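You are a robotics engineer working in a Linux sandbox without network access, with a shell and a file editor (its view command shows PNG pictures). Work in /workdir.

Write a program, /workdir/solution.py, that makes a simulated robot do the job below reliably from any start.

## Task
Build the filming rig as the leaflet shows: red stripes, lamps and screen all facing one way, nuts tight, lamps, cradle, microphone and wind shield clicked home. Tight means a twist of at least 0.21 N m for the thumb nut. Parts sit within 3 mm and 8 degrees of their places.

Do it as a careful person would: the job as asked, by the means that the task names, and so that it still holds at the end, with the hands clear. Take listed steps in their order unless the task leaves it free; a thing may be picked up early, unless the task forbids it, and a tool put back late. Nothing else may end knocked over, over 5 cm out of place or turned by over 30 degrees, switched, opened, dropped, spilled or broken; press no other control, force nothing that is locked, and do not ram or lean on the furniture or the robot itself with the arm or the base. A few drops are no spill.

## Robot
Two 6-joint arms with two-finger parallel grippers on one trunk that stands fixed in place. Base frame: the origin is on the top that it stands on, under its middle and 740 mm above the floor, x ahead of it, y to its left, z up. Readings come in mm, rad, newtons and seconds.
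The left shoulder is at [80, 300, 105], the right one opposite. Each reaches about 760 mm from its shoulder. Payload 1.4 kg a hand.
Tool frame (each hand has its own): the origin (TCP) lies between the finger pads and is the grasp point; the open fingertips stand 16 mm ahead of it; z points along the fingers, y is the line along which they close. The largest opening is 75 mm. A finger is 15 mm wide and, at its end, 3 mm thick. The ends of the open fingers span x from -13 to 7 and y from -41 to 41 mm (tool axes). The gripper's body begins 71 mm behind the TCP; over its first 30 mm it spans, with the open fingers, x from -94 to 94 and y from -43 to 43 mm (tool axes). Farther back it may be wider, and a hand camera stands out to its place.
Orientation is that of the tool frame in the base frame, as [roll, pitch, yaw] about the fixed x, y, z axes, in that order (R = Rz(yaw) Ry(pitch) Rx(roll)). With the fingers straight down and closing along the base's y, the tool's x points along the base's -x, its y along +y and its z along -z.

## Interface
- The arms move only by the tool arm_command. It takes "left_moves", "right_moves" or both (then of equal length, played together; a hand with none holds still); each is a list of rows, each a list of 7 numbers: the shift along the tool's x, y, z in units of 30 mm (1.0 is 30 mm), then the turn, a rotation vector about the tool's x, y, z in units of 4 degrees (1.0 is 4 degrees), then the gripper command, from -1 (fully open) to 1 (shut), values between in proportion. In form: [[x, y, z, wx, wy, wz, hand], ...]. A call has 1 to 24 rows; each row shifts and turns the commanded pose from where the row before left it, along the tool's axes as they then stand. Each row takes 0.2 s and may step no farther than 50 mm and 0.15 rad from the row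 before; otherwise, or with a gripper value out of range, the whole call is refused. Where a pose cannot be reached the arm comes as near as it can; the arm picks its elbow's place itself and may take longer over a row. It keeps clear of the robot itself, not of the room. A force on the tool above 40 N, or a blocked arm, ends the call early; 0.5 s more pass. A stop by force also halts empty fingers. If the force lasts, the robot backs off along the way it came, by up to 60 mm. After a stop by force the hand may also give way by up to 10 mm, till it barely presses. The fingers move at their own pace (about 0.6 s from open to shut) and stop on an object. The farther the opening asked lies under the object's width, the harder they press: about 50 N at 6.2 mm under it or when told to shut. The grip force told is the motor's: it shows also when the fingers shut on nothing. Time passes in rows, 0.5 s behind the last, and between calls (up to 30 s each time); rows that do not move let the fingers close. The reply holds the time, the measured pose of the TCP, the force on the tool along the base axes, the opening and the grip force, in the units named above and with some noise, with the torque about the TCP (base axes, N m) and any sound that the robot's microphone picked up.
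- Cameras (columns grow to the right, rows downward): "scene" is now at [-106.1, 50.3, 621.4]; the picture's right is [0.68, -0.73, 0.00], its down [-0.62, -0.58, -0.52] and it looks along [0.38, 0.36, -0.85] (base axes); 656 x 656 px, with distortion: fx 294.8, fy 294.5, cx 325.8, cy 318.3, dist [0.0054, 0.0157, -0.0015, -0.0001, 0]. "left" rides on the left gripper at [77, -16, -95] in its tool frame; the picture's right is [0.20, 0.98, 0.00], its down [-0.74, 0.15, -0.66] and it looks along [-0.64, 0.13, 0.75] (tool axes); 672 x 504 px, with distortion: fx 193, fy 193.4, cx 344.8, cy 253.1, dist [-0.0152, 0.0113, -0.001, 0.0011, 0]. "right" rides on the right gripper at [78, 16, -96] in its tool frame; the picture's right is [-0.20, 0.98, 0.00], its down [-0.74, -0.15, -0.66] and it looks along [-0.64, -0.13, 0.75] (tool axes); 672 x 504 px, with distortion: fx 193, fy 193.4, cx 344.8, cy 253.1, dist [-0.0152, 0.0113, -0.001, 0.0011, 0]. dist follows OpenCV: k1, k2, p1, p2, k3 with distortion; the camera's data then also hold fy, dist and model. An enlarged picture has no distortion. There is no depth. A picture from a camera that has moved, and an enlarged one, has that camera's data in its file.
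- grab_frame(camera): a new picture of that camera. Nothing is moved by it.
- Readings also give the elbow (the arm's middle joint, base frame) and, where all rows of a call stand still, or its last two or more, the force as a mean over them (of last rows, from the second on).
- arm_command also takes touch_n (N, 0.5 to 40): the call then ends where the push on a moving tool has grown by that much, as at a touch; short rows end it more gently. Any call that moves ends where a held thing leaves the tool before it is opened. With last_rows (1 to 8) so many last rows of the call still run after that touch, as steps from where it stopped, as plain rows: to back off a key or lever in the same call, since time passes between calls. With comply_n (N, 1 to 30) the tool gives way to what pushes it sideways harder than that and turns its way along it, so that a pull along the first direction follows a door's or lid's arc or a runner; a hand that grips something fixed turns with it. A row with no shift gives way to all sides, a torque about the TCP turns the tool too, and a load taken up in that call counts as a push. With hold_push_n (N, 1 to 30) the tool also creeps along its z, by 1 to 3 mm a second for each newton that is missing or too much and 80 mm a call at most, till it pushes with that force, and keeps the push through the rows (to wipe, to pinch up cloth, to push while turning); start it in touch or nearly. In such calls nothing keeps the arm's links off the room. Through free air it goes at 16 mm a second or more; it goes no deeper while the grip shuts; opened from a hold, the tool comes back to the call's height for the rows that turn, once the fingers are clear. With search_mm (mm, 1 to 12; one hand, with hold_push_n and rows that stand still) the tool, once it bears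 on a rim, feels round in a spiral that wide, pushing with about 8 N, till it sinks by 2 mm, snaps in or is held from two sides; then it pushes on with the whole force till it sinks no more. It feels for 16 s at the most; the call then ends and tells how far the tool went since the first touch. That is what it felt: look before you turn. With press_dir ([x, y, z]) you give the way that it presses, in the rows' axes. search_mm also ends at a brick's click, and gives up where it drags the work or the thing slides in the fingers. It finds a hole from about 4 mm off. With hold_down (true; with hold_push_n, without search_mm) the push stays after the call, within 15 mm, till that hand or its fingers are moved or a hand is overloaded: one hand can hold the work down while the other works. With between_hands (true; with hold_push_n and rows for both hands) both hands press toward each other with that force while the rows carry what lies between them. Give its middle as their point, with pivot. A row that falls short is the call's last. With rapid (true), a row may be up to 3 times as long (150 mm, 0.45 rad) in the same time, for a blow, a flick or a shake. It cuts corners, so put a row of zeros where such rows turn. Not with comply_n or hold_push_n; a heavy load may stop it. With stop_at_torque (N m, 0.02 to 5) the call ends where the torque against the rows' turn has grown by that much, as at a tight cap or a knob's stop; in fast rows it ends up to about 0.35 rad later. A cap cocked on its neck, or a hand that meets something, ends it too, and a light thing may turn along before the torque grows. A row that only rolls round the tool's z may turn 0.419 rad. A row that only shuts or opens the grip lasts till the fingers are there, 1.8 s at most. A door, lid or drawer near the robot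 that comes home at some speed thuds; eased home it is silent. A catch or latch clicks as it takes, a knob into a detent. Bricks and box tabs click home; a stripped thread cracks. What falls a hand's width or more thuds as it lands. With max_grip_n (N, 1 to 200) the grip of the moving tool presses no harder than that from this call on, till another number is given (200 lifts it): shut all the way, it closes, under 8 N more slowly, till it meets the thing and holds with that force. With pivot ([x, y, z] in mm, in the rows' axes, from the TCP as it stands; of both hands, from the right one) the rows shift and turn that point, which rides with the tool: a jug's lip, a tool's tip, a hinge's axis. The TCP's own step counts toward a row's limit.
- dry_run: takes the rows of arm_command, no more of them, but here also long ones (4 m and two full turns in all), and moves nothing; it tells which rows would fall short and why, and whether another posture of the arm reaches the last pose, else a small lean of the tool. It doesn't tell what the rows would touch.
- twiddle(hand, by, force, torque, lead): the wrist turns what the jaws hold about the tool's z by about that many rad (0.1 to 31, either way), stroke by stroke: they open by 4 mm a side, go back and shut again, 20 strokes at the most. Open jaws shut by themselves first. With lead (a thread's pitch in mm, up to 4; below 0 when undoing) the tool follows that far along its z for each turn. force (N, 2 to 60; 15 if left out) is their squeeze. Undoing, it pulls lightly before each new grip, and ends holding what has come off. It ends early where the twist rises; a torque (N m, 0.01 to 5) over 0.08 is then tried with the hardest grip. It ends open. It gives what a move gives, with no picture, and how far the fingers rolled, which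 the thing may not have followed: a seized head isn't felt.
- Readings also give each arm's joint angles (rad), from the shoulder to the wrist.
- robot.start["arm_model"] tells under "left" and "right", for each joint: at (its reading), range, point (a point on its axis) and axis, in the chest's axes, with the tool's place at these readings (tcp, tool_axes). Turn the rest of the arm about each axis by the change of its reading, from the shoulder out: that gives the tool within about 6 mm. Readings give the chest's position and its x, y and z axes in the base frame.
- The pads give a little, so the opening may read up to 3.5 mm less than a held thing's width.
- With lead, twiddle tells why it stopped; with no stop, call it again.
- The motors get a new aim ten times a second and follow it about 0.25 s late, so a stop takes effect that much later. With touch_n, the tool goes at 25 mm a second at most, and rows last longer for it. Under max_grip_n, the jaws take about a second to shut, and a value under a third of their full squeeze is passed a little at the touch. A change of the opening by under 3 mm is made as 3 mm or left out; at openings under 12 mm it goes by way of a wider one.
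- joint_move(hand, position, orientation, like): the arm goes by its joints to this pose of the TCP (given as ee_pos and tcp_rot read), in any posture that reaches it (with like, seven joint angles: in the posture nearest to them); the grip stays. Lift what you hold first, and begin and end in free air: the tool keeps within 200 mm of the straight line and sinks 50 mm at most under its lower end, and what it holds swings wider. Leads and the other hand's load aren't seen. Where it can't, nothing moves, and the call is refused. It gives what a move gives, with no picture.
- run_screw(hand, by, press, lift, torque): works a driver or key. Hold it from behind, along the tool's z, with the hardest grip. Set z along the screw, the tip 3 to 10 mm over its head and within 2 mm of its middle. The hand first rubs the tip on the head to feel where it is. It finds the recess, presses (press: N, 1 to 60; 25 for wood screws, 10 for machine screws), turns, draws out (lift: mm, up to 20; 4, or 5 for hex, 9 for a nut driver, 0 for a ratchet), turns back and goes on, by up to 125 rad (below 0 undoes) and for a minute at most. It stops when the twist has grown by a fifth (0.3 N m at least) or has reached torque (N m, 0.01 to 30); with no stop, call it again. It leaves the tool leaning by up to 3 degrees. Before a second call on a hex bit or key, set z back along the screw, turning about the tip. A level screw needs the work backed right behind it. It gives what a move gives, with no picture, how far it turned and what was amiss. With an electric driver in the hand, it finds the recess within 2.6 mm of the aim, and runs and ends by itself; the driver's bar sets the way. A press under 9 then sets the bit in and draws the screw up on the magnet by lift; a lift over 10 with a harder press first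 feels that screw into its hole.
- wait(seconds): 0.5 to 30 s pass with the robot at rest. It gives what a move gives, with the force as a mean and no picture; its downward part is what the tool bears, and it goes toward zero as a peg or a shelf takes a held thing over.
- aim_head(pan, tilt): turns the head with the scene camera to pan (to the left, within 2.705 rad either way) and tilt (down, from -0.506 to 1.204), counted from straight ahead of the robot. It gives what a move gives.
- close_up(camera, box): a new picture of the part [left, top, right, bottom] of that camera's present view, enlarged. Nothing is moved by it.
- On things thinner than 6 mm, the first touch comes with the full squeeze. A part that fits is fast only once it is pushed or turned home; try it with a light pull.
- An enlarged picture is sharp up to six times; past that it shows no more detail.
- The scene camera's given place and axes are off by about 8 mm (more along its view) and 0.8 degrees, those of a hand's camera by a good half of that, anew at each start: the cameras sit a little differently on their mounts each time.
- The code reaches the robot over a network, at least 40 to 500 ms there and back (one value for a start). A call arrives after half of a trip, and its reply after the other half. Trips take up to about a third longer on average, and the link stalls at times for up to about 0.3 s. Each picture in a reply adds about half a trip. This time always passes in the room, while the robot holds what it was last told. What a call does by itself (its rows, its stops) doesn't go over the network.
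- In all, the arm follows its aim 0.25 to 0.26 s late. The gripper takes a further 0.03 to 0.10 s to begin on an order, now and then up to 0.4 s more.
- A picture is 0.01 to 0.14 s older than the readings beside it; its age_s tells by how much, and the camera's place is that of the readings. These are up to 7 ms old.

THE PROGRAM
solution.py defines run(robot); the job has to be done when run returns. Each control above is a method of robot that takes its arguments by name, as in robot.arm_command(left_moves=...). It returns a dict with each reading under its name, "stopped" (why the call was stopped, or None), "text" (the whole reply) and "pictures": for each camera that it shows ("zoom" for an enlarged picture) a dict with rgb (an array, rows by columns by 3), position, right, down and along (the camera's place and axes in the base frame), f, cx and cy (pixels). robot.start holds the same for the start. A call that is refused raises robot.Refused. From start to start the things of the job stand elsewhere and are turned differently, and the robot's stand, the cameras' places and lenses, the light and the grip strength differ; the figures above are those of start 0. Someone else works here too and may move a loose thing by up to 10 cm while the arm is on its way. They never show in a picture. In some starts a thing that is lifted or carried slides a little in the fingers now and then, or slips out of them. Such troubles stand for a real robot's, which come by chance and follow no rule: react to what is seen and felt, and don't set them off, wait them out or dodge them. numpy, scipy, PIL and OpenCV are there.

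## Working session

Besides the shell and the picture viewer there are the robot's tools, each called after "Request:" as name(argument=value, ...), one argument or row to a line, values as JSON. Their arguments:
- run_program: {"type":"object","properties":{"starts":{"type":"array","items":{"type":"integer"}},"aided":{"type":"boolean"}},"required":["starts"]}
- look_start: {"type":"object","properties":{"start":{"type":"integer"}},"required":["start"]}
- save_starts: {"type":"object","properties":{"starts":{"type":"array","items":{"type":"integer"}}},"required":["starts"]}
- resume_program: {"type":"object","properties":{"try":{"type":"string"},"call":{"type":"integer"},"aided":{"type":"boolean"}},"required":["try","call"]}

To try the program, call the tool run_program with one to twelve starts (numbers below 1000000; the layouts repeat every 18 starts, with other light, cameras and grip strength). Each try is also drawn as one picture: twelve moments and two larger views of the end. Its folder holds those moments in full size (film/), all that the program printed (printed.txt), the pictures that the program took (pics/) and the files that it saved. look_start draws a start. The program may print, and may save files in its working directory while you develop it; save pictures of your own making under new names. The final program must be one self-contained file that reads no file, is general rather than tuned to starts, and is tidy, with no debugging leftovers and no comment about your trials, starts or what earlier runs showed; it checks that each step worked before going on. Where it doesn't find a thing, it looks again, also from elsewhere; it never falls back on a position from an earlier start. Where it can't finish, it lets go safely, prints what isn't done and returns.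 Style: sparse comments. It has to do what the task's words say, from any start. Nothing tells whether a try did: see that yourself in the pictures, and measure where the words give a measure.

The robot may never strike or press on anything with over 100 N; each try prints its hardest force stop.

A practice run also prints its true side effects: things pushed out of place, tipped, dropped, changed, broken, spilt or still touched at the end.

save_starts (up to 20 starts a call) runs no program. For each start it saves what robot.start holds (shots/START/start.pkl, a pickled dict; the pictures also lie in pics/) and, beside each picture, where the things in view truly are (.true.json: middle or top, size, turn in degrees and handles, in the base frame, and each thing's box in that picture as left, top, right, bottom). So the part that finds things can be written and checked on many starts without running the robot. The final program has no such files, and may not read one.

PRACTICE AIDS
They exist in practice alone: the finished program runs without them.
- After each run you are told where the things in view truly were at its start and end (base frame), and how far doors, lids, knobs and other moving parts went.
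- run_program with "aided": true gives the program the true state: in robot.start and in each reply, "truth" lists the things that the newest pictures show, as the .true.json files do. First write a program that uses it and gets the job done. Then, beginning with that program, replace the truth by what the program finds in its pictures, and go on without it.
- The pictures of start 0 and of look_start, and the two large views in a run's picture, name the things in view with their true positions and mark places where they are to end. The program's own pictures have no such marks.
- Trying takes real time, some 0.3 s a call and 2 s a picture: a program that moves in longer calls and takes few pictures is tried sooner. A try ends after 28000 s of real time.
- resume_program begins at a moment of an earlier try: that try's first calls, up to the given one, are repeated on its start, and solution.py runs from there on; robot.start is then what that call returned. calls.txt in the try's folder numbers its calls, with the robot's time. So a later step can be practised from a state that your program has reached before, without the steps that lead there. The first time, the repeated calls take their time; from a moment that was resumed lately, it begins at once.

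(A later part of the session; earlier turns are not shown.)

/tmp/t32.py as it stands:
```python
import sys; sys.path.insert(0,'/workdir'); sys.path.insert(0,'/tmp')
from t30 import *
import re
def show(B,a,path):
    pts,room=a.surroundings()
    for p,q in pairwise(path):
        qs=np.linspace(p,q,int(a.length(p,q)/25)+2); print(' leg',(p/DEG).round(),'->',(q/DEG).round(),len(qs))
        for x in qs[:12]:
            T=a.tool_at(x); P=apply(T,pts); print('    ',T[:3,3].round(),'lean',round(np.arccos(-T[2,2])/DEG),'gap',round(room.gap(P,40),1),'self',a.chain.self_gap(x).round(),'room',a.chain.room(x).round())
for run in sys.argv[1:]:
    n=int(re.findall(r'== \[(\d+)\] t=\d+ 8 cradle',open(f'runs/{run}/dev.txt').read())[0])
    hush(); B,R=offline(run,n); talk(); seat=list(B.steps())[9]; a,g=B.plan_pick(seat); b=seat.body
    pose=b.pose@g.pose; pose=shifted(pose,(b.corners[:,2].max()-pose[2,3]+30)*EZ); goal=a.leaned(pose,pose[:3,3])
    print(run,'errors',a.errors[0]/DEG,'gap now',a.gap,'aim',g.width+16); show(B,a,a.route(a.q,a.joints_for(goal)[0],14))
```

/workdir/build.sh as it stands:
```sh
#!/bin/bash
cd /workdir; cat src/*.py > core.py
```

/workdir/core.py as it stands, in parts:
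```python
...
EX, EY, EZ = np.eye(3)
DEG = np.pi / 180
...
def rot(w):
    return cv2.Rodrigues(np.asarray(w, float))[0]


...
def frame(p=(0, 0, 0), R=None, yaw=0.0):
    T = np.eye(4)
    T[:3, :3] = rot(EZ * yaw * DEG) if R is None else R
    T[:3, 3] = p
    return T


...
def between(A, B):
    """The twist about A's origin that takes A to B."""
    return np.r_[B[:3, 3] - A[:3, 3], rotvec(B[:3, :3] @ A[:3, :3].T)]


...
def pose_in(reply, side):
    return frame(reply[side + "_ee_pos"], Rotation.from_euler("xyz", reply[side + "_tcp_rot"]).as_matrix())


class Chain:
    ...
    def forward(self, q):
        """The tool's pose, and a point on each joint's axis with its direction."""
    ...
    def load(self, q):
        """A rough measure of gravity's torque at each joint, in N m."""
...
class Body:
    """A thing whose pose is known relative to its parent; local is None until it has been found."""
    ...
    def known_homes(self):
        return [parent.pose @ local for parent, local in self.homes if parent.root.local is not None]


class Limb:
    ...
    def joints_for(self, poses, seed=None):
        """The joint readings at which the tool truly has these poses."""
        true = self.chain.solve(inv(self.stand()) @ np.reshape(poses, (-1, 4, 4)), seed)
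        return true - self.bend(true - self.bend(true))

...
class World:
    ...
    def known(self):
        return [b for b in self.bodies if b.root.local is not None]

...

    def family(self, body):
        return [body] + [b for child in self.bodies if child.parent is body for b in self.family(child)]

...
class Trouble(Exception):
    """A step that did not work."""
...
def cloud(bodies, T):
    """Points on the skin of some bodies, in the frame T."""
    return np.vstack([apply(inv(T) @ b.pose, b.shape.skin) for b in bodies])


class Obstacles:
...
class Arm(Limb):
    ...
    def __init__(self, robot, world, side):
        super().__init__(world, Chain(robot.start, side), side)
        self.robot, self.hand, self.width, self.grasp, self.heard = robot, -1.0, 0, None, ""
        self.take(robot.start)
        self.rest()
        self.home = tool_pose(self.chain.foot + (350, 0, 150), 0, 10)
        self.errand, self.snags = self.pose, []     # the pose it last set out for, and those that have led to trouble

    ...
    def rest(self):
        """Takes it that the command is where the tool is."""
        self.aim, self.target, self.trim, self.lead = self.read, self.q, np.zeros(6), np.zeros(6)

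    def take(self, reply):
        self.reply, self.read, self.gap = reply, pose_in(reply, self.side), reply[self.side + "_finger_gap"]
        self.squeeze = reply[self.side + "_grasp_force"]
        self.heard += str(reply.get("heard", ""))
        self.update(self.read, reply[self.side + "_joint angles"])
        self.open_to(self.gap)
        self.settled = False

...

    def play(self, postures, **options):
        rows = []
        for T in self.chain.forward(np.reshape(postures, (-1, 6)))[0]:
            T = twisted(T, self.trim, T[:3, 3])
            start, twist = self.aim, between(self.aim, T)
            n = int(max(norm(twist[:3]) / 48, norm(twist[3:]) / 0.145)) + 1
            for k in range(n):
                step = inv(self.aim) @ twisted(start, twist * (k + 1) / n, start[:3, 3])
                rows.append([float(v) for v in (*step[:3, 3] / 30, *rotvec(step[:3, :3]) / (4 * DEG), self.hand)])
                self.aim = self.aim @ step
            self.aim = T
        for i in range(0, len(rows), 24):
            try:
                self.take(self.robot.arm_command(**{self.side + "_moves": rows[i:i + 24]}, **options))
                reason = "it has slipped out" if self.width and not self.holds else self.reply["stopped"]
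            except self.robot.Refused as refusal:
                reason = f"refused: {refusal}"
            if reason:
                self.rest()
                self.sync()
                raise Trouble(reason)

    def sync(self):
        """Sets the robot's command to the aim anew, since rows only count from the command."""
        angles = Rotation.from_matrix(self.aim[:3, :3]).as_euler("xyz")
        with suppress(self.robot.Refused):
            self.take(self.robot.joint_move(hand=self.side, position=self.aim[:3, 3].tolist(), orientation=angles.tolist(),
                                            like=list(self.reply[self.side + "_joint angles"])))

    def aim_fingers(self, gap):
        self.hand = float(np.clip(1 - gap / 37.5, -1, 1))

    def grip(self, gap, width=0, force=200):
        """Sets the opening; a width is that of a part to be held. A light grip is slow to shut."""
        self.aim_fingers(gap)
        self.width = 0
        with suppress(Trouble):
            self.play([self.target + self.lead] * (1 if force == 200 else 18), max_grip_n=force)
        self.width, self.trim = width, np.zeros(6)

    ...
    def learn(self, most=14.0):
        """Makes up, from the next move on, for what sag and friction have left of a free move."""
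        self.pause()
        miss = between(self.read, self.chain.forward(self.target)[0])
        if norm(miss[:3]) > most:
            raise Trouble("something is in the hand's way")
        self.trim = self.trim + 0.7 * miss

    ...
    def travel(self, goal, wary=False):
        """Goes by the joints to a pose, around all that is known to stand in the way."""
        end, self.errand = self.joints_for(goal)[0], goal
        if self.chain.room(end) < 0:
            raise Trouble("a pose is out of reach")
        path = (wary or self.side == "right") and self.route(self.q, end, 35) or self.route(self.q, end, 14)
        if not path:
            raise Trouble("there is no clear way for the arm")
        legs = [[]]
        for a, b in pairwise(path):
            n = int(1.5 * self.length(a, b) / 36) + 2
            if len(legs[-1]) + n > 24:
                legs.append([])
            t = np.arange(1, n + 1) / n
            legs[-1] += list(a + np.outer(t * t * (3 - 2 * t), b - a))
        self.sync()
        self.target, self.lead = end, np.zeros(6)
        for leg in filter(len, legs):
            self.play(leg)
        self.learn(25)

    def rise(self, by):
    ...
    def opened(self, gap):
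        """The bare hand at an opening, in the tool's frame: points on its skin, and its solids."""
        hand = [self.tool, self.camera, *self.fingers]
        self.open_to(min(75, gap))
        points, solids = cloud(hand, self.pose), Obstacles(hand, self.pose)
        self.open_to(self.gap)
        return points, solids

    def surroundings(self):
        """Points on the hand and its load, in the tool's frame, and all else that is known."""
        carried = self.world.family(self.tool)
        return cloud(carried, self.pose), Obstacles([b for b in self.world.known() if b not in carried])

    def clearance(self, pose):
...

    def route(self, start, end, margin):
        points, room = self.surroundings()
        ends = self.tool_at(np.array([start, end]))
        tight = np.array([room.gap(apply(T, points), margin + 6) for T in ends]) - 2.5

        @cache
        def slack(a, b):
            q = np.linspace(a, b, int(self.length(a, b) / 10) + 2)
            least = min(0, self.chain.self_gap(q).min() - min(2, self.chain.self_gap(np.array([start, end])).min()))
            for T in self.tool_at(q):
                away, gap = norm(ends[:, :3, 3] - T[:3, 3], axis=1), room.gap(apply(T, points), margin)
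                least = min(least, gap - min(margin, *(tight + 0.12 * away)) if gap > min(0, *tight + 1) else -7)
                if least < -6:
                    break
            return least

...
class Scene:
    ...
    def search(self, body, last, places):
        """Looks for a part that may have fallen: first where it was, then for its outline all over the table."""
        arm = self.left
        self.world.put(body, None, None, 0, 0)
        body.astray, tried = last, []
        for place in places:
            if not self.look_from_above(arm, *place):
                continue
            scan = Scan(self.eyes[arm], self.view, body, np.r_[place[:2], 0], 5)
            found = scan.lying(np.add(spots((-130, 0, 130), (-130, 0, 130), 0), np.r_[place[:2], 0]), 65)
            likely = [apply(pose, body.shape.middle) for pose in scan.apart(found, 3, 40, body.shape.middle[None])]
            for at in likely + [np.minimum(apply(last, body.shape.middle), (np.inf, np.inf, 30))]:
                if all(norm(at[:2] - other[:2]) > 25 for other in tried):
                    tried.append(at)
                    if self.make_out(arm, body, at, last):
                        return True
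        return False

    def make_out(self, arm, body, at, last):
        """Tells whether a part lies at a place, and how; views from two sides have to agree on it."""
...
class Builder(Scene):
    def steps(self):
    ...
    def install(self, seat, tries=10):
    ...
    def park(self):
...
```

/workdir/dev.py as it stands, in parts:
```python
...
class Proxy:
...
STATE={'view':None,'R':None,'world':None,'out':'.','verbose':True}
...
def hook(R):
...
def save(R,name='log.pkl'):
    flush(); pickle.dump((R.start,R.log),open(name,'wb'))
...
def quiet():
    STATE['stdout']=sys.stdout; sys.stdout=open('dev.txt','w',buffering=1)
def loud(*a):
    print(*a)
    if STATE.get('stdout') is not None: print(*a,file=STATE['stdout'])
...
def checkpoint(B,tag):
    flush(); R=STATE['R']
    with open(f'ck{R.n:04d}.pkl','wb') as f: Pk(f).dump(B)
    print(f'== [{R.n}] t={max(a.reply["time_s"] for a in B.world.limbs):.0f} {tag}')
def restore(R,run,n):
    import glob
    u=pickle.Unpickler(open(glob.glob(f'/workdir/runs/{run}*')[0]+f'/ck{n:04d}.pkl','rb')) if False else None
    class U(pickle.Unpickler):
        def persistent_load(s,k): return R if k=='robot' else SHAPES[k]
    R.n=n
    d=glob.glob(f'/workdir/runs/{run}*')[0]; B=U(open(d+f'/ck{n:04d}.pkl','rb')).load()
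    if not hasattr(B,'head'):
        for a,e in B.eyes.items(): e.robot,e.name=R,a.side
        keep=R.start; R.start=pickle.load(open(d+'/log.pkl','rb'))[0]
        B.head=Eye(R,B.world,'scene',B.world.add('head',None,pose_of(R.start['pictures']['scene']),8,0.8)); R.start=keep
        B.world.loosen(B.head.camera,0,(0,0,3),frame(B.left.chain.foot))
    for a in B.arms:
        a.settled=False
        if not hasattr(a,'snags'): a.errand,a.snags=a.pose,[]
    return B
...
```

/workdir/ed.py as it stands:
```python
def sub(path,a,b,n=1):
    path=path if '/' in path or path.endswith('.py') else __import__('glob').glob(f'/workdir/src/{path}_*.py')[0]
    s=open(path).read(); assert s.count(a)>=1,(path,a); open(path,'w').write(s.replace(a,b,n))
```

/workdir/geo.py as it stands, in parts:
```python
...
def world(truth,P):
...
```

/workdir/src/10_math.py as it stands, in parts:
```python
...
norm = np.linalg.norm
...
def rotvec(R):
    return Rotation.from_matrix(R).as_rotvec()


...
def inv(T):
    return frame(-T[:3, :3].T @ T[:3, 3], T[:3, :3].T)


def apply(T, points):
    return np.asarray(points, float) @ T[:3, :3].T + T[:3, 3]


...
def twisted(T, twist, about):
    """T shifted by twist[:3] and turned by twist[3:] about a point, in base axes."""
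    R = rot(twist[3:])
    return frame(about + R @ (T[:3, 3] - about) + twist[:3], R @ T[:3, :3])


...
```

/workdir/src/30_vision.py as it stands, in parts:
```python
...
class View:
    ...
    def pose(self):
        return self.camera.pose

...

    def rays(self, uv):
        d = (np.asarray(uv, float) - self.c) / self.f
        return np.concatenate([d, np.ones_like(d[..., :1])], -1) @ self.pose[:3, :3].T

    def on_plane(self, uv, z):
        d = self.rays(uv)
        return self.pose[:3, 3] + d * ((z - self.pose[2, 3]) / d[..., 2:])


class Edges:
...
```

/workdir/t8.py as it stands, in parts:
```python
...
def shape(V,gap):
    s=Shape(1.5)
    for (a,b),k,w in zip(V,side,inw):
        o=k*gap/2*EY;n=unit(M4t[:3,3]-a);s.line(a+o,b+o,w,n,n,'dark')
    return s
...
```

```bash
cd /workdir; cp core.py solution.py; cat > /tmp/t41.py <<'E'
import sys; sys.path.insert(0,'/workdir')
from dev import *
from collections import defaultdict
S=defaultdict(list)
for run in sys.argv[1:]:
    st,log=pickle.load(open(f'runs/{run}/log.pkl','rb'))
    for side in('left','right'):
        cmd=None; M=defaultdict(list)
        for n,(k,kw,r) in enumerate(log,1):
            if k=='joint_move' and kw['hand']==side: cmd=frame(kw['position'],Rotation.from_euler('xyz',kw['orientation']).as_matrix())
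            for row in kw.get(side+'_moves',[]):
                if cmd is not None: cmd=cmd@frame(np.array(row[:3])*30,rot(np.array(row[3:6])*4*DEG))
            if r.get('stopped'): cmd=None
            if side+'_moves' in kw and cmd is not None:
                T=pose_in(r,side); g=round(r[side+'_finger_gap']/4)*4 if r[side+'_grasp_force']>3 else -1
                M[side,g].append(between(cmd,T)[2])
        for k,v in M.items(): S[k].append(round(-min(v)))
for k in sorted(S): print(k,sorted(S[k]))
E
python3 /tmp/t41.py 031_start1001 031_start1002 031_start1004 031_start1007 028_start36 028_start37 028_start38 028_start39 028_start40 028_start41 028_start42 028_start44 028_start47 028_start48 028_start49 028_start52
```

```text
('left', -1) [3, 3, 3, 3, 4, 5, 5, 5, 5, 6, 6, 6, 7, 9, 9, 10]
('left', 8) [7, 8, 8, 9, 9, 10, 10, 10, 10, 10, 11, 11, 12, 13, 13, 13]
('left', 12) [3, 5]
('left', 20) [2, 3, 4, 4, 4, 5, 5, 5, 5, 5, 5, 5, 5, 6, 6, 7]
('left', 24) [3, 4, 4, 5, 5]
('left', 28) [4, 5, 5, 5, 6, 6, 6, 6, 6, 6, 6, 6, 7, 7, 7, 8]
('left', 32) [-2, -1, -1, -1, -1, 0, 0, 0, 0, 0, 0, 0, 0, 0, 0, 0]
('left', 36) [11, 11, 11, 11, 12, 12, 12, 12, 12, 12, 12, 12, 12, 13, 13, 14]
('left', 44) [3, 3, 3, 3, 3, 3, 4, 4, 4, 4, 4, 4, 5, 5, 6, 6]
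('left', 52) [3, 3, 4, 4, 4, 4, 4, 5, 5, 5, 5, 5, 6, 6, 6, 7]
('left', 60) [5]
('right', -1) [3, 3, 6, 8, 13, 13, 14, 16]
('right', 4) [7]
('right', 8) [21, 22, 22, 24, 26]
('right', 12) [10]
('right', 28) [2]
('right', 32) [-2]
```

```bash
cd /workdir; python3 - <<'E'
from ed import sub
sub('30','''
    def rays(self, uv):
        d = (np.asarray(uv, float) - self.c) / self.f
        return np.concatenate([d, np.ones_like(d[..., :1])], -1) @ self.pose[:3, :3].T

    def on_plane(self, uv, z):
        d = self.rays(uv)
        return self.pose[:3, 3] + d * ((z - self.pose[2, 3]) / d[..., 2:])
''','')
sub('55','''        self.robot, self.hand, self.width, self.grasp, self.heard = robot, -1.0, 0, None, ""
''','''        self.robot, self.hand, self.width, self.grasp, self.heard = robot, -1.0, 0, None, ""
        self.sag = None     # the way in which a heavy load keeps the tool off its command
''')
sub('55','''    def play(self, postures, **options):
        rows = []
        for T in self.chain.forward(np.reshape(postures, (-1, 6)))[0]:
            T = twisted(T, self.trim, T[:3, 3])
            start, twist = self.aim, between(self.aim, T)
            n = int(max(norm(twist[:3]) / 48, norm(twist[3:]) / 0.145)) + 1
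            for k in range(n):
                step = inv(self.aim) @ twisted(start, twist * (k + 1) / n, start[:3, 3])
                rows.append([float(v) for v in (*step[:3, 3] / 30, *rotvec(step[:3, :3]) / (4 * DEG), self.hand)])
                self.aim = self.aim @ step
            self.aim = T
        for i in range(0, len(rows), 24):
            try:
                self.take(self.robot.arm_command(**{self.side + "_moves": rows[i:i + 24]}, **options))
                reason = "it has slipped out" if self.width and not self.holds else self.reply["stopped"]
            except self.robot.Refused as refusal:
                reason = f"refused: {refusal}"
            if reason:
                self.rest()
                self.sync()
                raise Trouble(reason)
''','''    def rows(self, poses):
        """The rows that lead the command through some poses."""
        for start, end in pairwise([self.aim, *poses]):
            twist = between(start, end)
            n = int(max(norm(twist[:3]) / 48, norm(twist[3:]) / 0.145)) + 1
            for a, b in pairwise(twisted(start, twist * k / n, start[:3, 3]) for k in range(n + 1)):
                step = inv(a) @ b
                yield [float(v) for v in (*step[:3, 3] / 30, *rotvec(step[:3, :3]) / (4 * DEG), self.hand)]

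    def play(self, postures, **options):
        """Runs through postures. An arm that ends far under its command counts as blocked, so the rows yield to a sag."""
        poses = [twisted(T, self.trim, T[:3, 3]) for T in self.chain.forward(np.reshape(postures, (-1, 6)))[0]]
        yielded = [] if self.sag is None else [twisted(poses[-1], 8 * self.sag, poses[-1][:3, 3])]
        rows, self.aim = list(self.rows(poses + yielded)), poses[-1]
        for i in range(0, len(rows), 24):
            try:
                self.take(self.robot.arm_command(**{self.side + "_moves": rows[i:i + 24]}, **options))
                reason = "it has slipped out" if self.width and not self.holds else self.reply["stopped"]
            except self.robot.Refused as refusal:
                reason = f"refused: {refusal}"
            miss = between(self.aim, self.read)
            if self.width and i + 24 >= len(rows) and miss[2] < -max(17, 2 * norm(miss[:2])):
                self.sag = miss / -miss[2]
            if reason:
                self.rest()
                self.sync()
                raise Trouble(reason)
        if yielded:
            self.sync()
''')
sub('55','''        self.width = 0
        with suppress''','''        self.width, self.sag = 0, None
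        with suppress''')
sub('55','''        path = (wary or self.side == "right") and self.route(self.q, end, 35) or self.route(self.q, end, 14)
        if not path:
            raise''','''        berths = [(35, 0.4), (35, 0.12)] * (wary or self.side == "right") + [(22, 0.4), (14, 0.12)]
        if not (path := next(filter(None, (self.route(self.q, end, *berth) for berth in berths)), None)):
            raise''')
sub('55','''len(legs[-1]) + n > 24:''','''len(legs[-1]) + n > 23:''')
sub('55','''        self.learn(25)
''','''        self.learn(30)
''')
sub('55','''        """Points on the hand and its load, in the tool's frame, and all else that is known."""
        carried = self.world.family(self.tool)
        return cloud(carried, self.pose), Obstacles([b for b in self.world.known() if b not in carried])
''','''        """Points on the hand, as it is and as it is to open, and on its load, in the tool's frame; and all else."""
        carried = self.world.family(self.tool)
        points = cloud(carried, self.pose)
        if (gap := 37.5 * (1 - self.hand)) > self.gap + 5:
            points = np.vstack([points, self.opened(round(gap))[0]])
        return points, Obstacles([b for b in self.world.known() if b not in carried] + self.world.stand_ins())
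''')
sub('55','''    def route(self, start, end, margin):
        points''','''    def route(self, start, end, margin, slope):
        """A short way that keeps a margin; from a tight end the gap has to grow with a slope."""
        points''')
sub('55','''*(tight + 0.12 * away))''','''*(tight + slope * away))''')
sub('50','''    def family(self, body):''','''    def stand_ins(self):
        """A part that is astray may still be in its slot or seat."""
        return [Body(b.kind, None, None, home) for b in self.bodies
                if b.local is None and b.astray is not None for home in b.known_homes()]

    def family(self, body):''')
sub('68','''        body.astray, tried = last, []
''','''        body.astray, tried = last, []
        for home in body.known_homes():
            if norm((home - last)[:3, 3]) < 80 and self.make_out(arm, body, apply(home, body.shape.middle), last):
                return True
''')
E
./build.sh; python3 - <<'E'
s=open('/workdir/dev.py').read()
s=s.replace("        if not hasattr(a,'snags')","        if not hasattr(a,'sag'): a.sag=None\n        if not hasattr(a,'snags')")
open('/workdir/dev.py','w').write(s)
s=open('/tmp/t32.py').read()
s=s.replace("show(B,a,a.route(a.q,a.joints_for(goal)[0],14))","a.aim_fingers(g.width+16); t=time.time(); p=a.route(a.q,a.joints_for(goal)[0],22,0.4); print('time',time.time()-t); show(B,a,p)")
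open('/tmp/t32.py','w').write(s)
E
python3 /tmp/t32.py 031_start1002 031_start1004 | cut -c1-120; cat src/10_math.py | sed -n 1,81p | grep -n "def twisted" -A6
```

```text
031_start1002 errors [0.   0.09 0.77 1.75 1.71 1.33] gap now 69.9 aim 69.6
time 0.49866366386413574
 leg [ -1. -42. 114.  79.  88.  -2.] -> [ -1. -39. 109.  83.  88.  -2.] 2
     [179. 303. 194.] lean 26 gap 12.3 self 34.0 room 9.0
     [179. 303. 214.] lean 26 gap 31.6 self 42.0 room 5.0
 leg [ -1. -39. 109.  83.  88.  -2.] -> [ 70.   6. 100.  69.  91.  57.] 18
     [179. 303. 214.] lean 26 gap 31.6 self 42.0 room 5.0
     [188. 291. 212.] lean 25 gap 29.5 self 47.0 room 6.0
     [197. 278. 210.] lean 23 gap 30.0 self 52.0 room 7.0
     [204. 264. 207.] lean 22 gap 31.7 self 59.0 room 8.0
     [210. 249. 204.] lean 21 gap 33.8 self 66.0 room 8.0
     [214. 233. 200.] lean 19 gap 35.9 self 74.0 room 9.0
     [217. 216. 196.] lean 18 gap 39.9 self 82.0 room 10.0
     [218. 198. 191.] lean 16 gap 31.1 self 90.0 room 11.0
     [218. 179. 186.] lean 15 gap 28.4 self 99.0 room 12.0
     [216. 161. 180.] lean 14 gap 35.2 self 109.0 room 12.0
     [212. 142. 173.] lean 12 gap 40 self 118.0 room 13.0
     [205. 123. 166.] lean 11 gap 40 self 127.0 room 14.0
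031_start1004 errors [ 0.    0.99 -0.37  1.    0.48 -0.06] gap now 30.1 aim 69.6
time 0.5029890537261963
 leg [-26. -39. 116.  86.  83.  65.] -> [-30. -43. 111.  81.  74.  64.] 4
     [192. 302. 193.] lean 18 gap 4.8 self 70.0 room 2.0
     [202. 302. 208.] lean 23 gap 13.6 self 81.0 room 4.0
     [211. 302. 225.] lean 28 gap 24.8 self 91.0 room 5.0
     [217. 302. 243.] lean 34 gap 40 self 101.0 room 7.0
 leg [-30. -43. 111.  81.  74.  64.] -> [ 62.   3. 103.  65.  94.  37.] 23
     [217. 302. 243.] lean 34 gap 40 self 101.0 room 7.0
     [223. 296. 240.] lean 32 gap 40 self 103.0 room 8.0
     [229. 289. 236.] lean 31 gap 39.5 self 104.0 room 9.0
     [234. 282. 233.] lean 30 gap 39.7 self 106.0 room 9.0
     [239. 273. 229.] lean 29 gap 39.7 self 108.0 room 10.0
     [243. 263. 224.] lean 27 gap 40 self 110.0 room 11.0
     [247. 253. 220.] lean 26 gap 40 self 111.0 room 12.0
     [251. 242. 215.] lean 25 gap 40 self 113.0 room 12.0
     [254. 231. 210.] lean 24 gap 40 self 116.0 room 13.0
     [255. 218. 204.] lean 22 gap 40 self 118.0 room 14.0
     [256. 205. 199.] lean 21 gap 39.0 self 120.0 room 14.0
     [256. 192. 193.] lean 20 gap 38.7 self 123.0 room 15.0
55:def twisted(T, twist, about):
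56-    """T shifted by twist[:3] and turned by twist[3:] about a point, in base axes."""
57-    R = rot(twist[3:])
58-    return frame(about + R @ (T[:3, 3] - about) + twist[:3], R @ T[:3, :3])
59-
60-
61-def between(A, B):
```

```bash
cd /workdir; python3 - <<'E'
from ed import sub
sub('68','''            if norm((home - last)[:3, 3]) < 80 and self.make_out(arm, body, apply(home, body.shape.middle), last):''','''            if norm((home - last)[:3, 3]) < 80 and self.make_out(arm, body, apply(home, (body.top - 10) * EZ), last):''')
E
./build.sh; cat > mkres.sh <<'E'
#!/bin/bash
# mkres.sh RUN_startN call step
cat > /workdir/solution.py <<EOF
import sys; sys.path.insert(0,'/workdir')
from dev import *
def run(robot):
    quiet(); R=Proxy(robot); hook(R); B=restore(R,'$1',$2); open('first.txt','w').write('$2')
    recover=Builder.recover
    def recover2(B,body): checkpoint(B,f'{body.kind} trouble'); return recover(B,body)
    Builder.recover=recover2
    try:
        for k,seat in list(enumerate(B.steps()))[$3:${4:-}]:
            STATE['seat']=seat
            $5
            B.install(seat); checkpoint(B,f'{k} {seat.body.kind} done')
        B.park(); loud('finished')
    except Exception:
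        print(traceback.format_exc()); loud(traceback.format_exc()[-200:])
    save(R)
EOF
E
chmod +x mkres.sh; ./mkres.sh 031_start1007 985 15
```

```text
(no output)
```

Request:
resume_program(
  try="031_start1007",
  call=985,
  aided=true,
)

```text
start 1007: the program ran to its end; ended at 1882 s after 237 calls; force stops 0; side effects: none; picture: runs/033_start1007/film.png
truly, at the start (base frame, mm): rig base middle [240.0, 300.0, 61.0], turned 90.0 degrees; cross bar middle [390.0, 327.0, 7.0], turned 77.0 degrees; spacer tube middle [237.0, 628.0, 44.0], turned 80.0 degrees; battery pack middle [228.0, -65.0, 31.0], turned 104.0 degrees; warm filter middle [276.0, -53.0, 35.0], turned 104.0 degrees; spacer tube middle [247.0, 689.0, 44.0], turned 80.0 degrees; battery pack middle [205.0, 28.0, 31.0], turned 104.0 degrees; warm filter middle [253.0, 40.0, 35.0], turned 104.0 degrees; smartphone middle [124.0, 647.0, 40.0], turned 80.0 degrees; shutter remote middle [367.0, -29.0, 9.0], turned 90.0 degrees; thumb nut middle [232.0, 485.0, 8.0], turned 111.0 degrees; video lamp middle [166.0, -80.0, 44.0], turned 104.0 degrees; thumb nut middle [333.0, 573.0, 8.0], turned 64.0 degrees; video lamp middle [143.0, 13.0, 44.0], turned 104.0 degrees; phone cradle middle [178.0, 638.0, 45.0], turned 80.0 degrees; stick microphone middle [227.0, 567.0, 49.0], turned 80.0 degrees
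truly, at the end (base frame, mm): rig base middle [240.0, 300.0, 61.0], turned 90.0 degrees; cross bar middle [200.0, 300.0, 99.0], turned 90.0 degrees; spacer tube middle [201.0, 225.0, 52.0], turned 30.0 degrees; battery pack middle [183.0, 435.0, 155.0], turned 90.0 degrees; warm filter middle [212.0, 435.0, 151.0], turned 90.0 degrees; battery pack middle [184.0, 165.0, 155.0], turned 90.0 degrees; warm filter middle [213.0, 165.0, 151.0], turned 90.0 degrees; smartphone middle [200.0, 300.0, 170.0], turned 90.0 degrees; shutter remote middle [270.0, 344.0, 21.0], turned 90.0 degrees; thumb nut middle [200.0, 375.0, 113.0], turned 70.0 degrees; video lamp middle [197.0, 165.0, 130.0], turned 90.0 degrees; thumb nut middle [200.0, 225.0, 113.0], turned -20.0 degrees; video lamp middle [196.0, 435.0, 130.0], turned 90.0 degrees; phone cradle middle [200.0, 300.0, 131.0], turned 90.0 degrees; stick microphone middle [270.0, 250.0, 55.0], turned -15.0 degrees; wind shield middle [270.0, 250.0, 91.0], turned 115.0 degrees
finished
```

```bash
cd /workdir; cut -c1-200 runs/033_start1007/dev.txt; ./mkres.sh 031_start1001 1002 15
```

```text
  [987] t1534 set_in/approach/travel at [193. 237. 274.] F [-0. -2. -3.] gap 8.3 50.3 OFF [-0.9 -5.1 81.3] [-2.2  0.2  0.2]
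   [990] fit base+15 0.71 moved [-1.5  1.4  1.4] 0.2deg 0.6s
   [990] fit phone+0 0.88 moved [-0.   0.2  0.1] 0.1deg 0.0s
  [993] t1542 set_in/approach/travel at [193. 239. 229.] F [-1. -4. -4.] gap 8.3 50.4 OFF [ 0.  -2.5 36.8] [-1.7  0.2 -0.3]
   [995] fit base+15 0.78 moved [-0.4  0.7  0.8] 0.2deg 0.4s
   [995] fit phone+0 0.91 moved [-0.   0.1  0.1] 0.1deg 0.0s
  [997] t1546 line_up/move/follow at [193. 241. 228.] F [-1. -0. -2.] gap 8.3 50.2 OFF [ 0.6  0.1 36.9] [-0.4  0.  -0.3]
   [999] fit base+15 0.81 moved [-0.  -0.   0.3] 0.1deg 0.5s
   [999] fit phone+0 0.91 moved [-0.   0.4  0.3] 0.2deg 0.0s
   [1000] fit base+15 0.79 moved [ 8.2 -9.3  2. ] 0.4deg 0.8s
   [1000] fit phone+0 0.85 moved [-0.2 -1.3 -1.8] 1.6deg 0.2s
   [1001] STOP stopped in row 2 (right hand): the arm was blocked; the commanded pose is now the measured one
  [1002] t1552 line_up/move/follow at [190. 239. 225.] F [1. 1. 0.] gap 8.3 49.8 OFF [-4.1 -1.8 33.7] [-0.8  0.6  0.5] stops so far: 1
Trouble with the phone: stopped in row 2 (right hand): the arm was blocked; the commanded pose is now the measured one.
== [1002] t=1552 phone trouble
  [1004] t1554 rise/move/follow at [190. 234. 230.] F [-0.  0. -1.] gap 8.3 49.9 OFF [-4.9 -8.8 36.7] [-3.5  1.5  0.3] stops so far: 1
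  [1007] t1557 rise/move/follow at [191. 231. 236.] F [ 0.  1. -2.] gap 8.3 49.6 OFF [ -4.2 -14.3  40.8] [-5.3  1.8  0.1] stops so far: 1
  [1011] t1563 set_in/approach/travel at [193. 241. 281.] F [ 0.  0. -1.] gap 8.3 50.1 OFF [-0.2  0.4 90.2] [-0.8  0.3  0.1] stops so far: 1
   [1013] fit base+15 0.71 moved [ 0.2 -0.2  0.1] 0.1deg 0.5s
   [1013] fit phone+0 0.89 moved [-0. -0. -0.] 0.0deg 0.0s
  [1016] t1569 set_in/approach/travel at [194. 240. 235.] F [ 0. -0. -2.] gap 8.3 49.5 OFF [ 0.7  0.  44.2] [-0.5  0.2 -0.1] stops so far: 1
   [1018] fit base+15 0.79 moved [0.3 0.  0.6] 0.1deg 0.5s
   [1018] fit phone+0 0.81 moved [-0.  -0.2  0.1] 0.0deg 0.1s
  [1020] t1573 line_up/move/follow at [193. 240. 231.] F [ 1.  2. -2.] gap 8.3 50.1 OFF [-0.   0.3 40.8] [0.1 0.1 0.1] stops so far: 1
   [1022] fit base+15 0.80 moved [ 0.2 -0.3  0.5] 0.1deg 0.5s
   [1022] fit phone+0 0.89 moved [-0.   0.1  0.1] 0.1deg 0.0s
   [1023] fit base+15 0.81 moved [ 0.   0.  -0.1] 0.0deg 0.2s
   [1023] fit phone+0 0.87 moved [-0.   0.  -0.2] 0.1deg 0.1s
   [1024] STOP stopped in row 2 (right hand): the arm was blocked; the commanded pose is now the measured one
  [1025] t1578 line_up/move/follow at [191. 232. 207.] F [1. 4. 2.] gap 8.3 50.4 OFF [ -2.7 -11.9  12.5] [-4.4  1.3 -0.4] stops so far: 2
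Trouble with the phone: stopped in row 2 (right hand): the arm was blocked; the commanded pose is now the measured one.
== [1025] t=1578 phone trouble
  [1027] t1581 rise/move/follow at [192. 225. 229.] F [-1. -0. -3.] gap 8.3 49.7 OFF [ -2.  -22.9  31. ] [-8.2  2.1 -0.9] stops so far: 2
  [1030] t1585 rise/move/follow at [191. 223. 254.] F [-1. -5. -6.] gap 8.3 49.7 OFF [ -4.3 -25.6  55.3] [-9.   2.6 -0.7] stops so far: 2
  [1034] t1590 set_in/approach/travel at [195. 241. 277.] F [-0. -0. -3.] gap 8.3 50.0 OFF [ 2.  -0.1 85.2] [-1.2  0.  -0.4] stops so far: 2
   [1036] fit base+15 0.72 moved [-0.2 -0.2  0.2] 0.1deg 0.5s
   [1036] fit phone+0 0.91 moved [-0.  -0.  -0.1] 0.0deg 0.0s
   [1038] STOP stopped in row 4 (right hand): the arm was blocked; the commanded pose is now the measured one
  [1039] t1597 set_in/approach/travel at [194. 230. 208.] F [1. 2. 1.] gap 8.3 50.1 OFF [  0.  -15.4  11.8] [-6.2  1.6 -0.9] stops so far: 3
Trouble with the phone: stopped in row 4 (right hand): the arm was blocked; the commanded pose is now the measured one.
== [1039] t=1597 phone trouble
  [1041] t1600 rise/move/follow at [194. 225. 234.] F [ 1.  1. -1.] gap 8.3 49.8 OFF [ -0.  -25.   35.1] [-9.6  2.3 -1.3] stops so far: 3
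  [1044] t1603 rise/move/follow at [195. 223. 254.] F [-2. -5. -6.] gap 8.3 50.3 OFF [  0.5 -28.6  53.4] [-10.9   2.6  -1.4] stops so far: 3
  [1048] t1609 set_in/approach/travel at [194. 240. 275.] F [-0. -2. -3.] gap 8.3 50.9 OFF [ 1.5 -0.7 83. ] [-1.5  0.3 -0.4] stops so far: 3
   [1050] fit base+15 0.73 moved [ 0.1 -0.1  0.1] 0.0deg 0.5s
   [1050] fit phone+0 0.92 moved [0. 0. 0.] 0.0deg 0.0s
  [1053] t1615 set_in/approach/travel at [193. 240. 236.] F [ 0. -1. -3.] gap 8.3 49.5 OFF [-0.7 -0.4 44.9] [-0.6  0.3  0.1] stops so far: 3
   [1055] fit base+15 0.79 moved [ 0.8 -0.1  0.6] 0.1deg 0.4s
   [1055] fit phone+0 0.80 moved [-0.  -0.1  0.1] 0.0deg 0.1s
   [1056] STOP stopped in row 3 (right hand): the arm was blocked; the commanded pose is now the measured one
  [1057] t1619 line_up/move/follow at [191. 237. 224.] F [ 0. -0.  2.] gap 8.3 49.7 OFF [-2.4 -4.1 33.1] [-1.2  0.6  0.2] stops so far: 4
Trouble with the phone: stopped in row 3 (right hand): the arm was blocked; the commanded pose is now the measured one.
== [1057] t=1619 phone trouble
  [1059] t1622 rise/move/follow at [191. 232. 230.] F [1. 4. 1.] gap 8.3 49.5 OFF [ -4.1 -11.8  36.6] [-3.9  1.5  0.2] stops so far: 4
  [1062] t1625 rise/move/follow at [189. 230. 241.] F [-1. -2. -3.] gap 8.3 50.0 OFF [ -6.1 -15.9  45. ] [-5.8  2.   0.1] stops so far: 4
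  [1066] t1631 set_in/approach/travel at [194. 239. 282.] F [ 0. -2. -4.] gap 8.3 49.6 OFF [ 0.6 -1.1 90.8] [-0.7  0.2 -0.1] stops so far: 4
   [1068] fit base+15 0.71 moved [ 0.6 -0.1 -0. ] 0.1deg 0.5s
   [1068] fit phone+0 0.94 moved [ 0.   0.1 -0.1] 0.0deg 0.0s
   [1070] STOP stopped in row 4 (right hand): the arm was blocked; the commanded pose is now the measured one
  [1071] t1637 set_in/approach/travel at [194. 232. 208.] F [-0. -0. -0.] gap 8.3 49.8 OFF [  0.1 -12.5  12.3] [-5.3  1.6 -1. ] stops so far: 5
Trouble with the phone: stopped in row 4 (right hand): the arm was blocked; the commanded pose is now the measured one.
== [1071] t=1637 phone trouble
  [1073] t1640 rise/move/follow at [195. 226. 234.] F [-2. -4. -5.] gap 8.3 50.0 OFF [  0.5 -23.5  35.6] [-9.   2.4 -1.4] stops so far: 5
  [1076] t1643 rise/move/follow at [194. 224. 254.] F [-0.  0. -0.] gap 8.3 49.9 OFF [ -0.1 -25.5  54.5] [-9.7  2.6 -1.3] stops so far: 5
   [1079] STOP stopped in row 4 (right hand): the arm was blocked; the commanded pose is now the measured one
  [1080] t1649 set_in/approach/travel at [193. 229. 244.] F [-1.  0. -0.] gap 8.3 50.5 OFF [ -1.2 -18.7  46. ] [-7.9  2.1 -1.1] stops so far: 6
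  [1083] t1653 set_in/approach/travel at [194. 234. 214.] F [ 0. -2. -4.] gap 8.3 49.8 OFF [ 0.3 -9.8 19.9] [-4.3  1.  -0.5] stops so far: 6
   [1085] fit base+15 0.73 moved [ 0.6 -0.2  1.1] 0.1deg 0.3s
   [1085] fit phone+0 0.88 moved [0.  0.3 0.1] 0.1deg 0.0s
  [1087] t1657 line_up/move/follow at [193. 239. 222.] F [-0. -1. -2.] gap 8.3 49.9 OFF [-0.1 -2.3 30.7] [-1.4  0.3 -0.1] stops so far: 6
   [1089] fit base+15 0.78 moved [-0.6  0.   0.1] 0.1deg 0.5s
   [1089] fit phone+0 0.87 moved [-0.   0.1  0.1] 0.1deg 0.0s
   [1090] fit base+15 0.80 moved [0.1 0.1 0. ] 0.1deg 0.2s
   [1090] fit phone+0 0.89 moved [ 0.  -0.1  0.3] 0.3deg 0.1s
  [1092] t1662 line_up/move/follow at [194. 240. 228.] F [2. 4. 1.] gap 8.3 50.0 OFF [ 0.7 -0.3 37.8] [-0.2  0.3  0. ] stops so far: 6
   [1094] fit base+15 0.81 moved [-0.5  0.1  0.1] 0.1deg 0.5s
   [1094] fit phone+0 0.93 moved [0.  0.1 0.1] 0.0deg 0.0s
   [1095] fit base+15 0.80 moved [-0.1 -0.1  0. ] 0.0deg 0.2s
   [1095] fit phone+0 0.85 moved [ 0.  -0.3  0. ] 0.0deg 0.2s
  [1097] t1666 line_up/move/follow at [194. 239. 225.] F [-1. -0. -3.] gap 8.3 50.5 OFF [ 0.7 -1.4 34.3] [-0.4  0.1 -0. ] stops so far: 6
  [1100] t1670 line_up/move/follow at [193. 240. 225.] F [ 0. -1. -3.] gap 8.3 50.2 OFF [-0.1 -0.5 35.1] [-0.2  0.   0. ] stops so far: 6
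   [1102] STOP stopped in row 6 (right hand): the arm was blocked; the commanded pose is now the measured one
  [1103] t1674 lower/move/follow at [192. 237. 207.] F [ 1. -0.  1.] gap 8.3 49.7 OFF [-1.3 -3.8 15. ] [-1.4  0.5 -0.2] stops so far: 7
Trouble with the phone: stopped in row 6 (right hand): the arm was blocked; the commanded pose is now the measured one.
== [1103] t=1674 phone trouble
  [1105] t1677 rise/move/follow at [193. 231. 222.] F [ 0. -2. -3.] gap 8.3 50.2 OFF [ -0.9 -14.3  27.1] [-5.1  1.3 -0.7] stops so far: 7
  [1108] t1680 rise/move/follow at [192. 229. 249.] F [-2. -6. -6.] gap 8.3 50.1 OFF [ -2.  -17.3  52.5] [-6.2  1.5 -0.7] stops so far: 7
  [1112] t1686 install/put_down/travel at [191. 126. 307.] F [-0. -2. -4.] gap 8.3 50.1 stops so far: 7
  [1114] t1691 install/put_down/travel at [311. -81.  84.] F [ 0. -1. -3.] gap 8.3 49.9 stops so far: 7
   [1116] fit base+15 0.67 moved [ 0.4  0.2 -0.6] 0.2deg 0.5s
   [1116] fit phone+0 0.80 moved [ 0.   0.1 -0. ] 0.0deg 0.1s
  [1118] t1696 settle/move/follow at [313. -83.  62.] F [-1. -1. -2.] gap 8.3 50.2 stops so far: 7
  [1121] t1699 put_down/move/follow at [315. -80.  58.] F [ 3.  0. -3.] gap 8.3 49.8 stops so far: 7
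  [1122] t1700 put_down/let_go/grip at [316. -80.  60.] F [ 0. -0. -0.] gap 18.2 0.2 stops so far: 7
  [1123] t1702 rise/move/follow at [316. -81.  95.] F [ 0.  1. -1.] gap 18.2 0.1 stops so far: 7
  [1125] t1708 look_from_above/make_way/travel at [ 411. -298.  150.] F [-2.  0. -1.] gap 18.2 0.0 stops so far: 7
  [1129] t1719 search/look_from_above/travel at [299.  14. 205.] F [ 1. -1.  1.] gap 20.2 0.1 stops so far: 7
  [1133] t1734 make_out/look_from_above/travel at [327.  23. 205.] F [-1.  2. -0.] gap 20.2 0.1 stops so far: 7
   [1136] fit phone+0 0.64 moved [ 0.9  0.7 -0.1] 1.5deg 0.5s
   [1136] fit phone+0 0.10 moved [ 0.  -0.   0.1] 1.3deg 0.5s
   [1136] fit phone+0 0.50 moved [0.4 0.2 0. ] 0.4deg 0.5s
   [1136] fit phone+0 0.64 moved [-0.7  3.8 -4.8] 5.6deg 0.5s
   [1136] fit phone+0 0.35 moved [ 1.6 -0.7  0.5] 1.3deg 0.5s
   [1136] fit phone+0 0.62 moved [ 3.5  5.9 -1.8] 6.9deg 0.5s
   [1136] fit phone+0 0.64 moved [ 5.7 -3.8 -2.1] 4.6deg 0.5s
   [1136] fit phone+0 0.61 moved [ 4.7 -5.  -2.6] 5.1deg 0.5s
   [1136] fit phone+0 0.64 moved [2.3 0.7 0.3] 0.6deg 0.5s
   [1136] fit phone+0 0.64 moved [-0.  -0.2 -0.3] 0.1deg 0.5s
   [1136] fit phone+0 0.64 moved [0. 0. 0.] 0.0deg 0.5s
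   [1136] fit phone+0 0.64 moved [ 0. -0. -0.] 0.0deg 0.5s
   [1136] fit phone+0 0.65 moved [ 0.1 -0.3 -0.3] 0.1deg 0.5s
   [1136] fit phone+0 0.62 moved [ 0.2 -1.2 -1.3] 0.6deg 0.5s
   [1136] fit phone+0 0.64 moved [ 1.4 -0.5 -5.8] 1.3deg 0.5s
   [1136] fit phone+0 0.50 moved [ 0.2  0.2 -0.5] 0.4deg 0.5s
   [1136] fit phone+0 0.59 moved [ 0.2  0.2 -0.3] 0.3deg 0.4s
   [1136] fit phone+0 0.58 moved [ 0.2 -0.1 -0.3] 0.3deg 0.4s
   [1136] fit phone+0 0.50 moved [ 0.1  0.3 -0.1] 0.3deg 0.5s
   [1136] fit phone+0 0.59 moved [0.1 0.3 0. ] 0.3deg 0.4s
   [1136] fit phone+0 0.58 moved [0.2 0.  0. ] 0.3deg 0.4s
   [1136] agreement phone 0.70
  [1138] t1755 make_out/look_from_above/travel at [286. -21. 203.] F [-1.  0. -0.] gap 20.2 0.0 stops so far: 7
   [1140] fit base+15 0.61 moved [ 0.1  0.  -0.3] 0.1deg 0.4s
   [1141] fit phone+0 0.84 moved [ 0.6  0.4 -1.1] 0.6deg 0.5s
   [1141] fit phone+0 0.84 moved [ 0.6  0.3 -1.1] 0.6deg 0.5s
   [1141] fit phone+0 0.84 moved [ 0.6  0.3 -1.1] 0.6deg 0.4s
   [1141] fit phone+0 0.84 moved [ 0.7  0.4 -1. ] 0.6deg 0.4s
   [1141] fit phone+0 0.84 moved [ 0.7 -0.4 -2. ] 0.9deg 0.5s
   [1141] fit phone+0 0.84 moved [ 0.7 -2.6 -4.2] 2.0deg 0.5s
   [1141] fit phone+0 0.59 moved [ 1.   0.8 -0.7] 0.7deg 0.6s
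   [1141] fit phone+0 0.59 moved [ 1.   0.8 -0.7] 0.7deg 0.6s
   [1141] fit phone+0 0.59 moved [ 0.1  0.5 -0.7] 0.8deg 0.6s
   [1141] fit phone+0 0.59 moved [ 0.1  0.4 -0.7] 0.8deg 0.6s
   [1141] fit phone+0 0.63 moved [ 0.9  0.8 -0.5] 0.6deg 0.4s
   [1141] fit phone+0 0.63 moved [ 0.9  0.8 -0.4] 0.6deg 0.4s
   [1141] agreement phone 0.88
  [1144] t1774 approach/make_way/travel at [241. 600. 180.] F [ 1. -1.  0.] gap 20.2 0.0 stops so far: 7
  [1147] t1781 pick/approach/travel at [318. -83. 145.] F [2. 1. 0.] gap 24.3 0.0 stops so far: 7
   [1149] fit base+15 0.68 moved [-0.4  0.5 -0.3] 0.1deg 0.6s
   [1149] fit phone+0 0.79 moved [-0.8  0.3  0.3] 0.2deg 0.1s
  [1151] t1786 pick/approach/travel at [317. -80. 102.] F [2. 1. 2.] gap 24.3 0.1 stops so far: 7
   [1153] fit base+15 0.71 moved [-0.2  0.3  0. ] 0.0deg 0.5s
   [1153] fit phone+0 0.80 moved [ 0.1 -0.4  0.2] 0.0deg 0.1s
  [1154] t1789 pick/move/follow at [318. -80.  93.] F [0. 0. 1.] gap 24.3 0.1 stops so far: 7
   [1156] fit base+15 0.79 moved [-0.3  0.  -0.1] 0.1deg 0.5s
   [1156] fit phone+0 0.82 moved [0.6 0.7 0. ] 0.0deg 0.1s
   [1156] agreement phone 0.83
   [1156] agreement phone 0.83
  [1157] t1793 seize/move/follow at [317. -80.  60.] F [1. 0. 1.] gap 24.3 0.3 stops so far: 7
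   [1159] fit phone+0 0.88 moved [ 0.4  0.9 -0.2] 0.1deg 0.0s
   [1159] fit base+15 0.81 moved [ 0.4  0.4 -0.6] 0.2deg 0.4s
   [1159] agreement phone 0.90
   [1159] agreement phone 0.90
  [1160] t1796 settle/move/follow at [317. -79.  56.] F [0. 0. 1.] gap 24.3 0.0 stops so far: 7
  [1162] t1798 settle/move/follow at [318. -79.  55.] F [2. 0. 0.] gap 24.3 0.1 stops so far: 7
  [1164] t1800 pick/seize/grip at [318. -79.  55.] F [ 1.  1. -0.] gap 8.3 50.2 stops so far: 7
  [1165] t1802 rise/move/follow at [313. -84.  79.] F [-0. -1. -2.] gap 8.3 50.1 stops so far: 7
  [1167] t1804 rise/move/follow at [312. -85.  91.] F [ 0.  1. -3.] gap 8.3 49.7 stops so far: 7
   [1169] fit base+15 0.68 moved [ 0.2  0.1 -0. ] 0.0deg 0.5s
   [1169] fit phone+0 0.89 moved [-0.4 -0.8 -0. ] 0.5deg 0.0s
  [1171] t1813 set_in/approach/travel at [177. 243. 276.] F [ 1.  1. -1.] gap 8.3 50.2 OFF [ 2.5 -0.2 88.6] [ -1.6 -20.6   1.2] stops so far: 7
   [1173] fit base+15 0.68 moved [ 1.7 -0.8  1. ] 0.2deg 0.6s
   [1173] fit phone+0 0.77 moved [-0.1 -0.3 -0.1] 0.2deg 0.1s
  [1175] t1818 set_in/approach/travel at [195. 242. 235.] F [1. 5. 1.] gap 8.3 50.0 OFF [ 2.6 -0.5 44.5] [-0.9 -0.8 -0.2] stops so far: 7
   [1177] fit base+15 0.73 moved [ 1.3 -0.9  0.4] 0.2deg 0.6s
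   [1177] fit phone+0 0.84 moved [-0.   0.3  0.1] 0.2deg 0.1s
  [1179] t1823 line_up/move/follow at [193. 241. 230.] F [1. 6. 2.] gap 8.3 50.3 OFF [ 0.4 -1.2 40.1] [-0.2  0.3 -0.2] stops so far: 7
   [1181] fit base+15 0.77 moved [0.1 0.6 0.4] 0.1deg 0.6s
   [1181] fit phone+0 0.86 moved [0.  0.3 0.1] 0.2deg 0.0s
   [1182] fit base+15 0.81 moved [-0. -0. -0.] 0.0deg 0.2s
   [1182] fit phone+0 0.88 moved [ 0.1 -0.5  0.5] 0.4deg 0.1s
  [1184] t1828 line_up/move/follow at [192. 241. 229.] F [2. 5. 1.] gap 8.3 49.8 OFF [-1.2 -1.3 40.1] [ 0.2  0.1 -0. ] stops so far: 7
   [1186] fit base+15 0.75 moved [-1.1 -0.1 -0.5] 0.1deg 0.6s
   [1186] fit phone+0 0.88 moved [-0.  -0.1  0.1] 0.1deg 0.0s
   [1187] fit base+15 0.81 moved [-0. -0.  0.] 0.0deg 0.2s
   [1187] fit phone+0 0.88 moved [-0.  -0.1  0.1] 0.1deg 0.1s
  [1189] t1832 line_up/move/follow at [194. 244. 226.] F [2. 7. 2.] gap 8.3 49.8 OFF [ 1.5  1.2 36.9] [ 0.3 -0.  -0.2] stops so far: 7
  [1192] t1835 line_up/move/follow at [193. 242. 225.] F [-1. -2. -4.] gap 8.3 49.7 OFF [ 0.  -1.2 36.1] [-0.1 -0.1  0.1] stops so far: 7
  [1195] t1838 line_up/move/follow at [194. 243. 225.] F [1. 6. 1.] gap 8.3 50.1 OFF [ 0.6  0.8 36.6] [ 0.3 -0.   0.1] stops so far: 7
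  [1198] t1842 line_up/move/follow at [193. 243. 226.] F [-1. -3. -5.] gap 8.3 50.2 OFF [-0.6 -0.3 37. ] [-0.1  0.1 -0. ] stops so far: 7
  [1201] t1846 lower/move/follow at [194. 242. 217.] F [-0.  2. -1.] gap 8.3 49.9 OFF [ 0.9 -1.1 27.6] [ 0. -0. -0.] stops so far: 7
  [1203] t1848 lower/move/follow at [195. 243. 203.] F [-1. -5. -5.] gap 8.3 49.9 OFF [ 2.1 -0.2 14. ] [-0.2  0.1 -0.3] stops so far: 7
  [1205] t1851 lower/move/follow at [194. 243. 191.] F [-1.  0. -2.] gap 8.3 49.7 OFF [0.8 0.6 1.4] [ 0.1 -0.1  0. ] stops so far: 7
  [1207] t1853 set_in/move/follow at [192. 241. 189.] F [0. 1. 3.] gap 8.3 49.5 OFF [-1.7 -1.3 -0.6] [0.1 0.3 0. ] stops so far: 7
  [1209] t1856 set_in/move/follow at [193. 242. 190.] F [ 0. -5. -6.] gap 8.3 49.9 OFF [-0.3 -1.1  1.4] [ 0.2 -0.1  0.1] stops so far: 7
  [1210] t1857 set_in/let_go/grip at [194. 247. 200.] F [-1. -0. -1.] gap 18.2 0.1 stops so far: 7
  [1211] t1859 rise/move/follow at [193. 247. 233.] F [1. 5. 2.] gap 18.2 0.0 stops so far: 7
   [1213] fit base+16 0.73 moved [-0.7 -0.8 -0.5] 0.2deg 0.6s
   [1214] fit base+16 0.73 moved [-0.1 -0.1  0.2] 0.0deg 0.7s
   [1214] agreement phone 0.87
   [1214] agreement phone 0.87
== [1214] t=1860 15 phone done
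  [1216] t1865 run/park/travel at [195. 249. 276.] F [-1.  0. -0.] gap 18.2 0.0 stops so far: 7
  [1218] t1874 run/park/travel at [ 411. -297.  148.] F [ 1. -1.  0.] gap 18.2 0.0 stops so far: 7
  [1221] t1880 run/park/travel at [408. 301. 152.] F [ 2.  1. -0.] gap 20.2 0.0 stops so far: 7
finished
```

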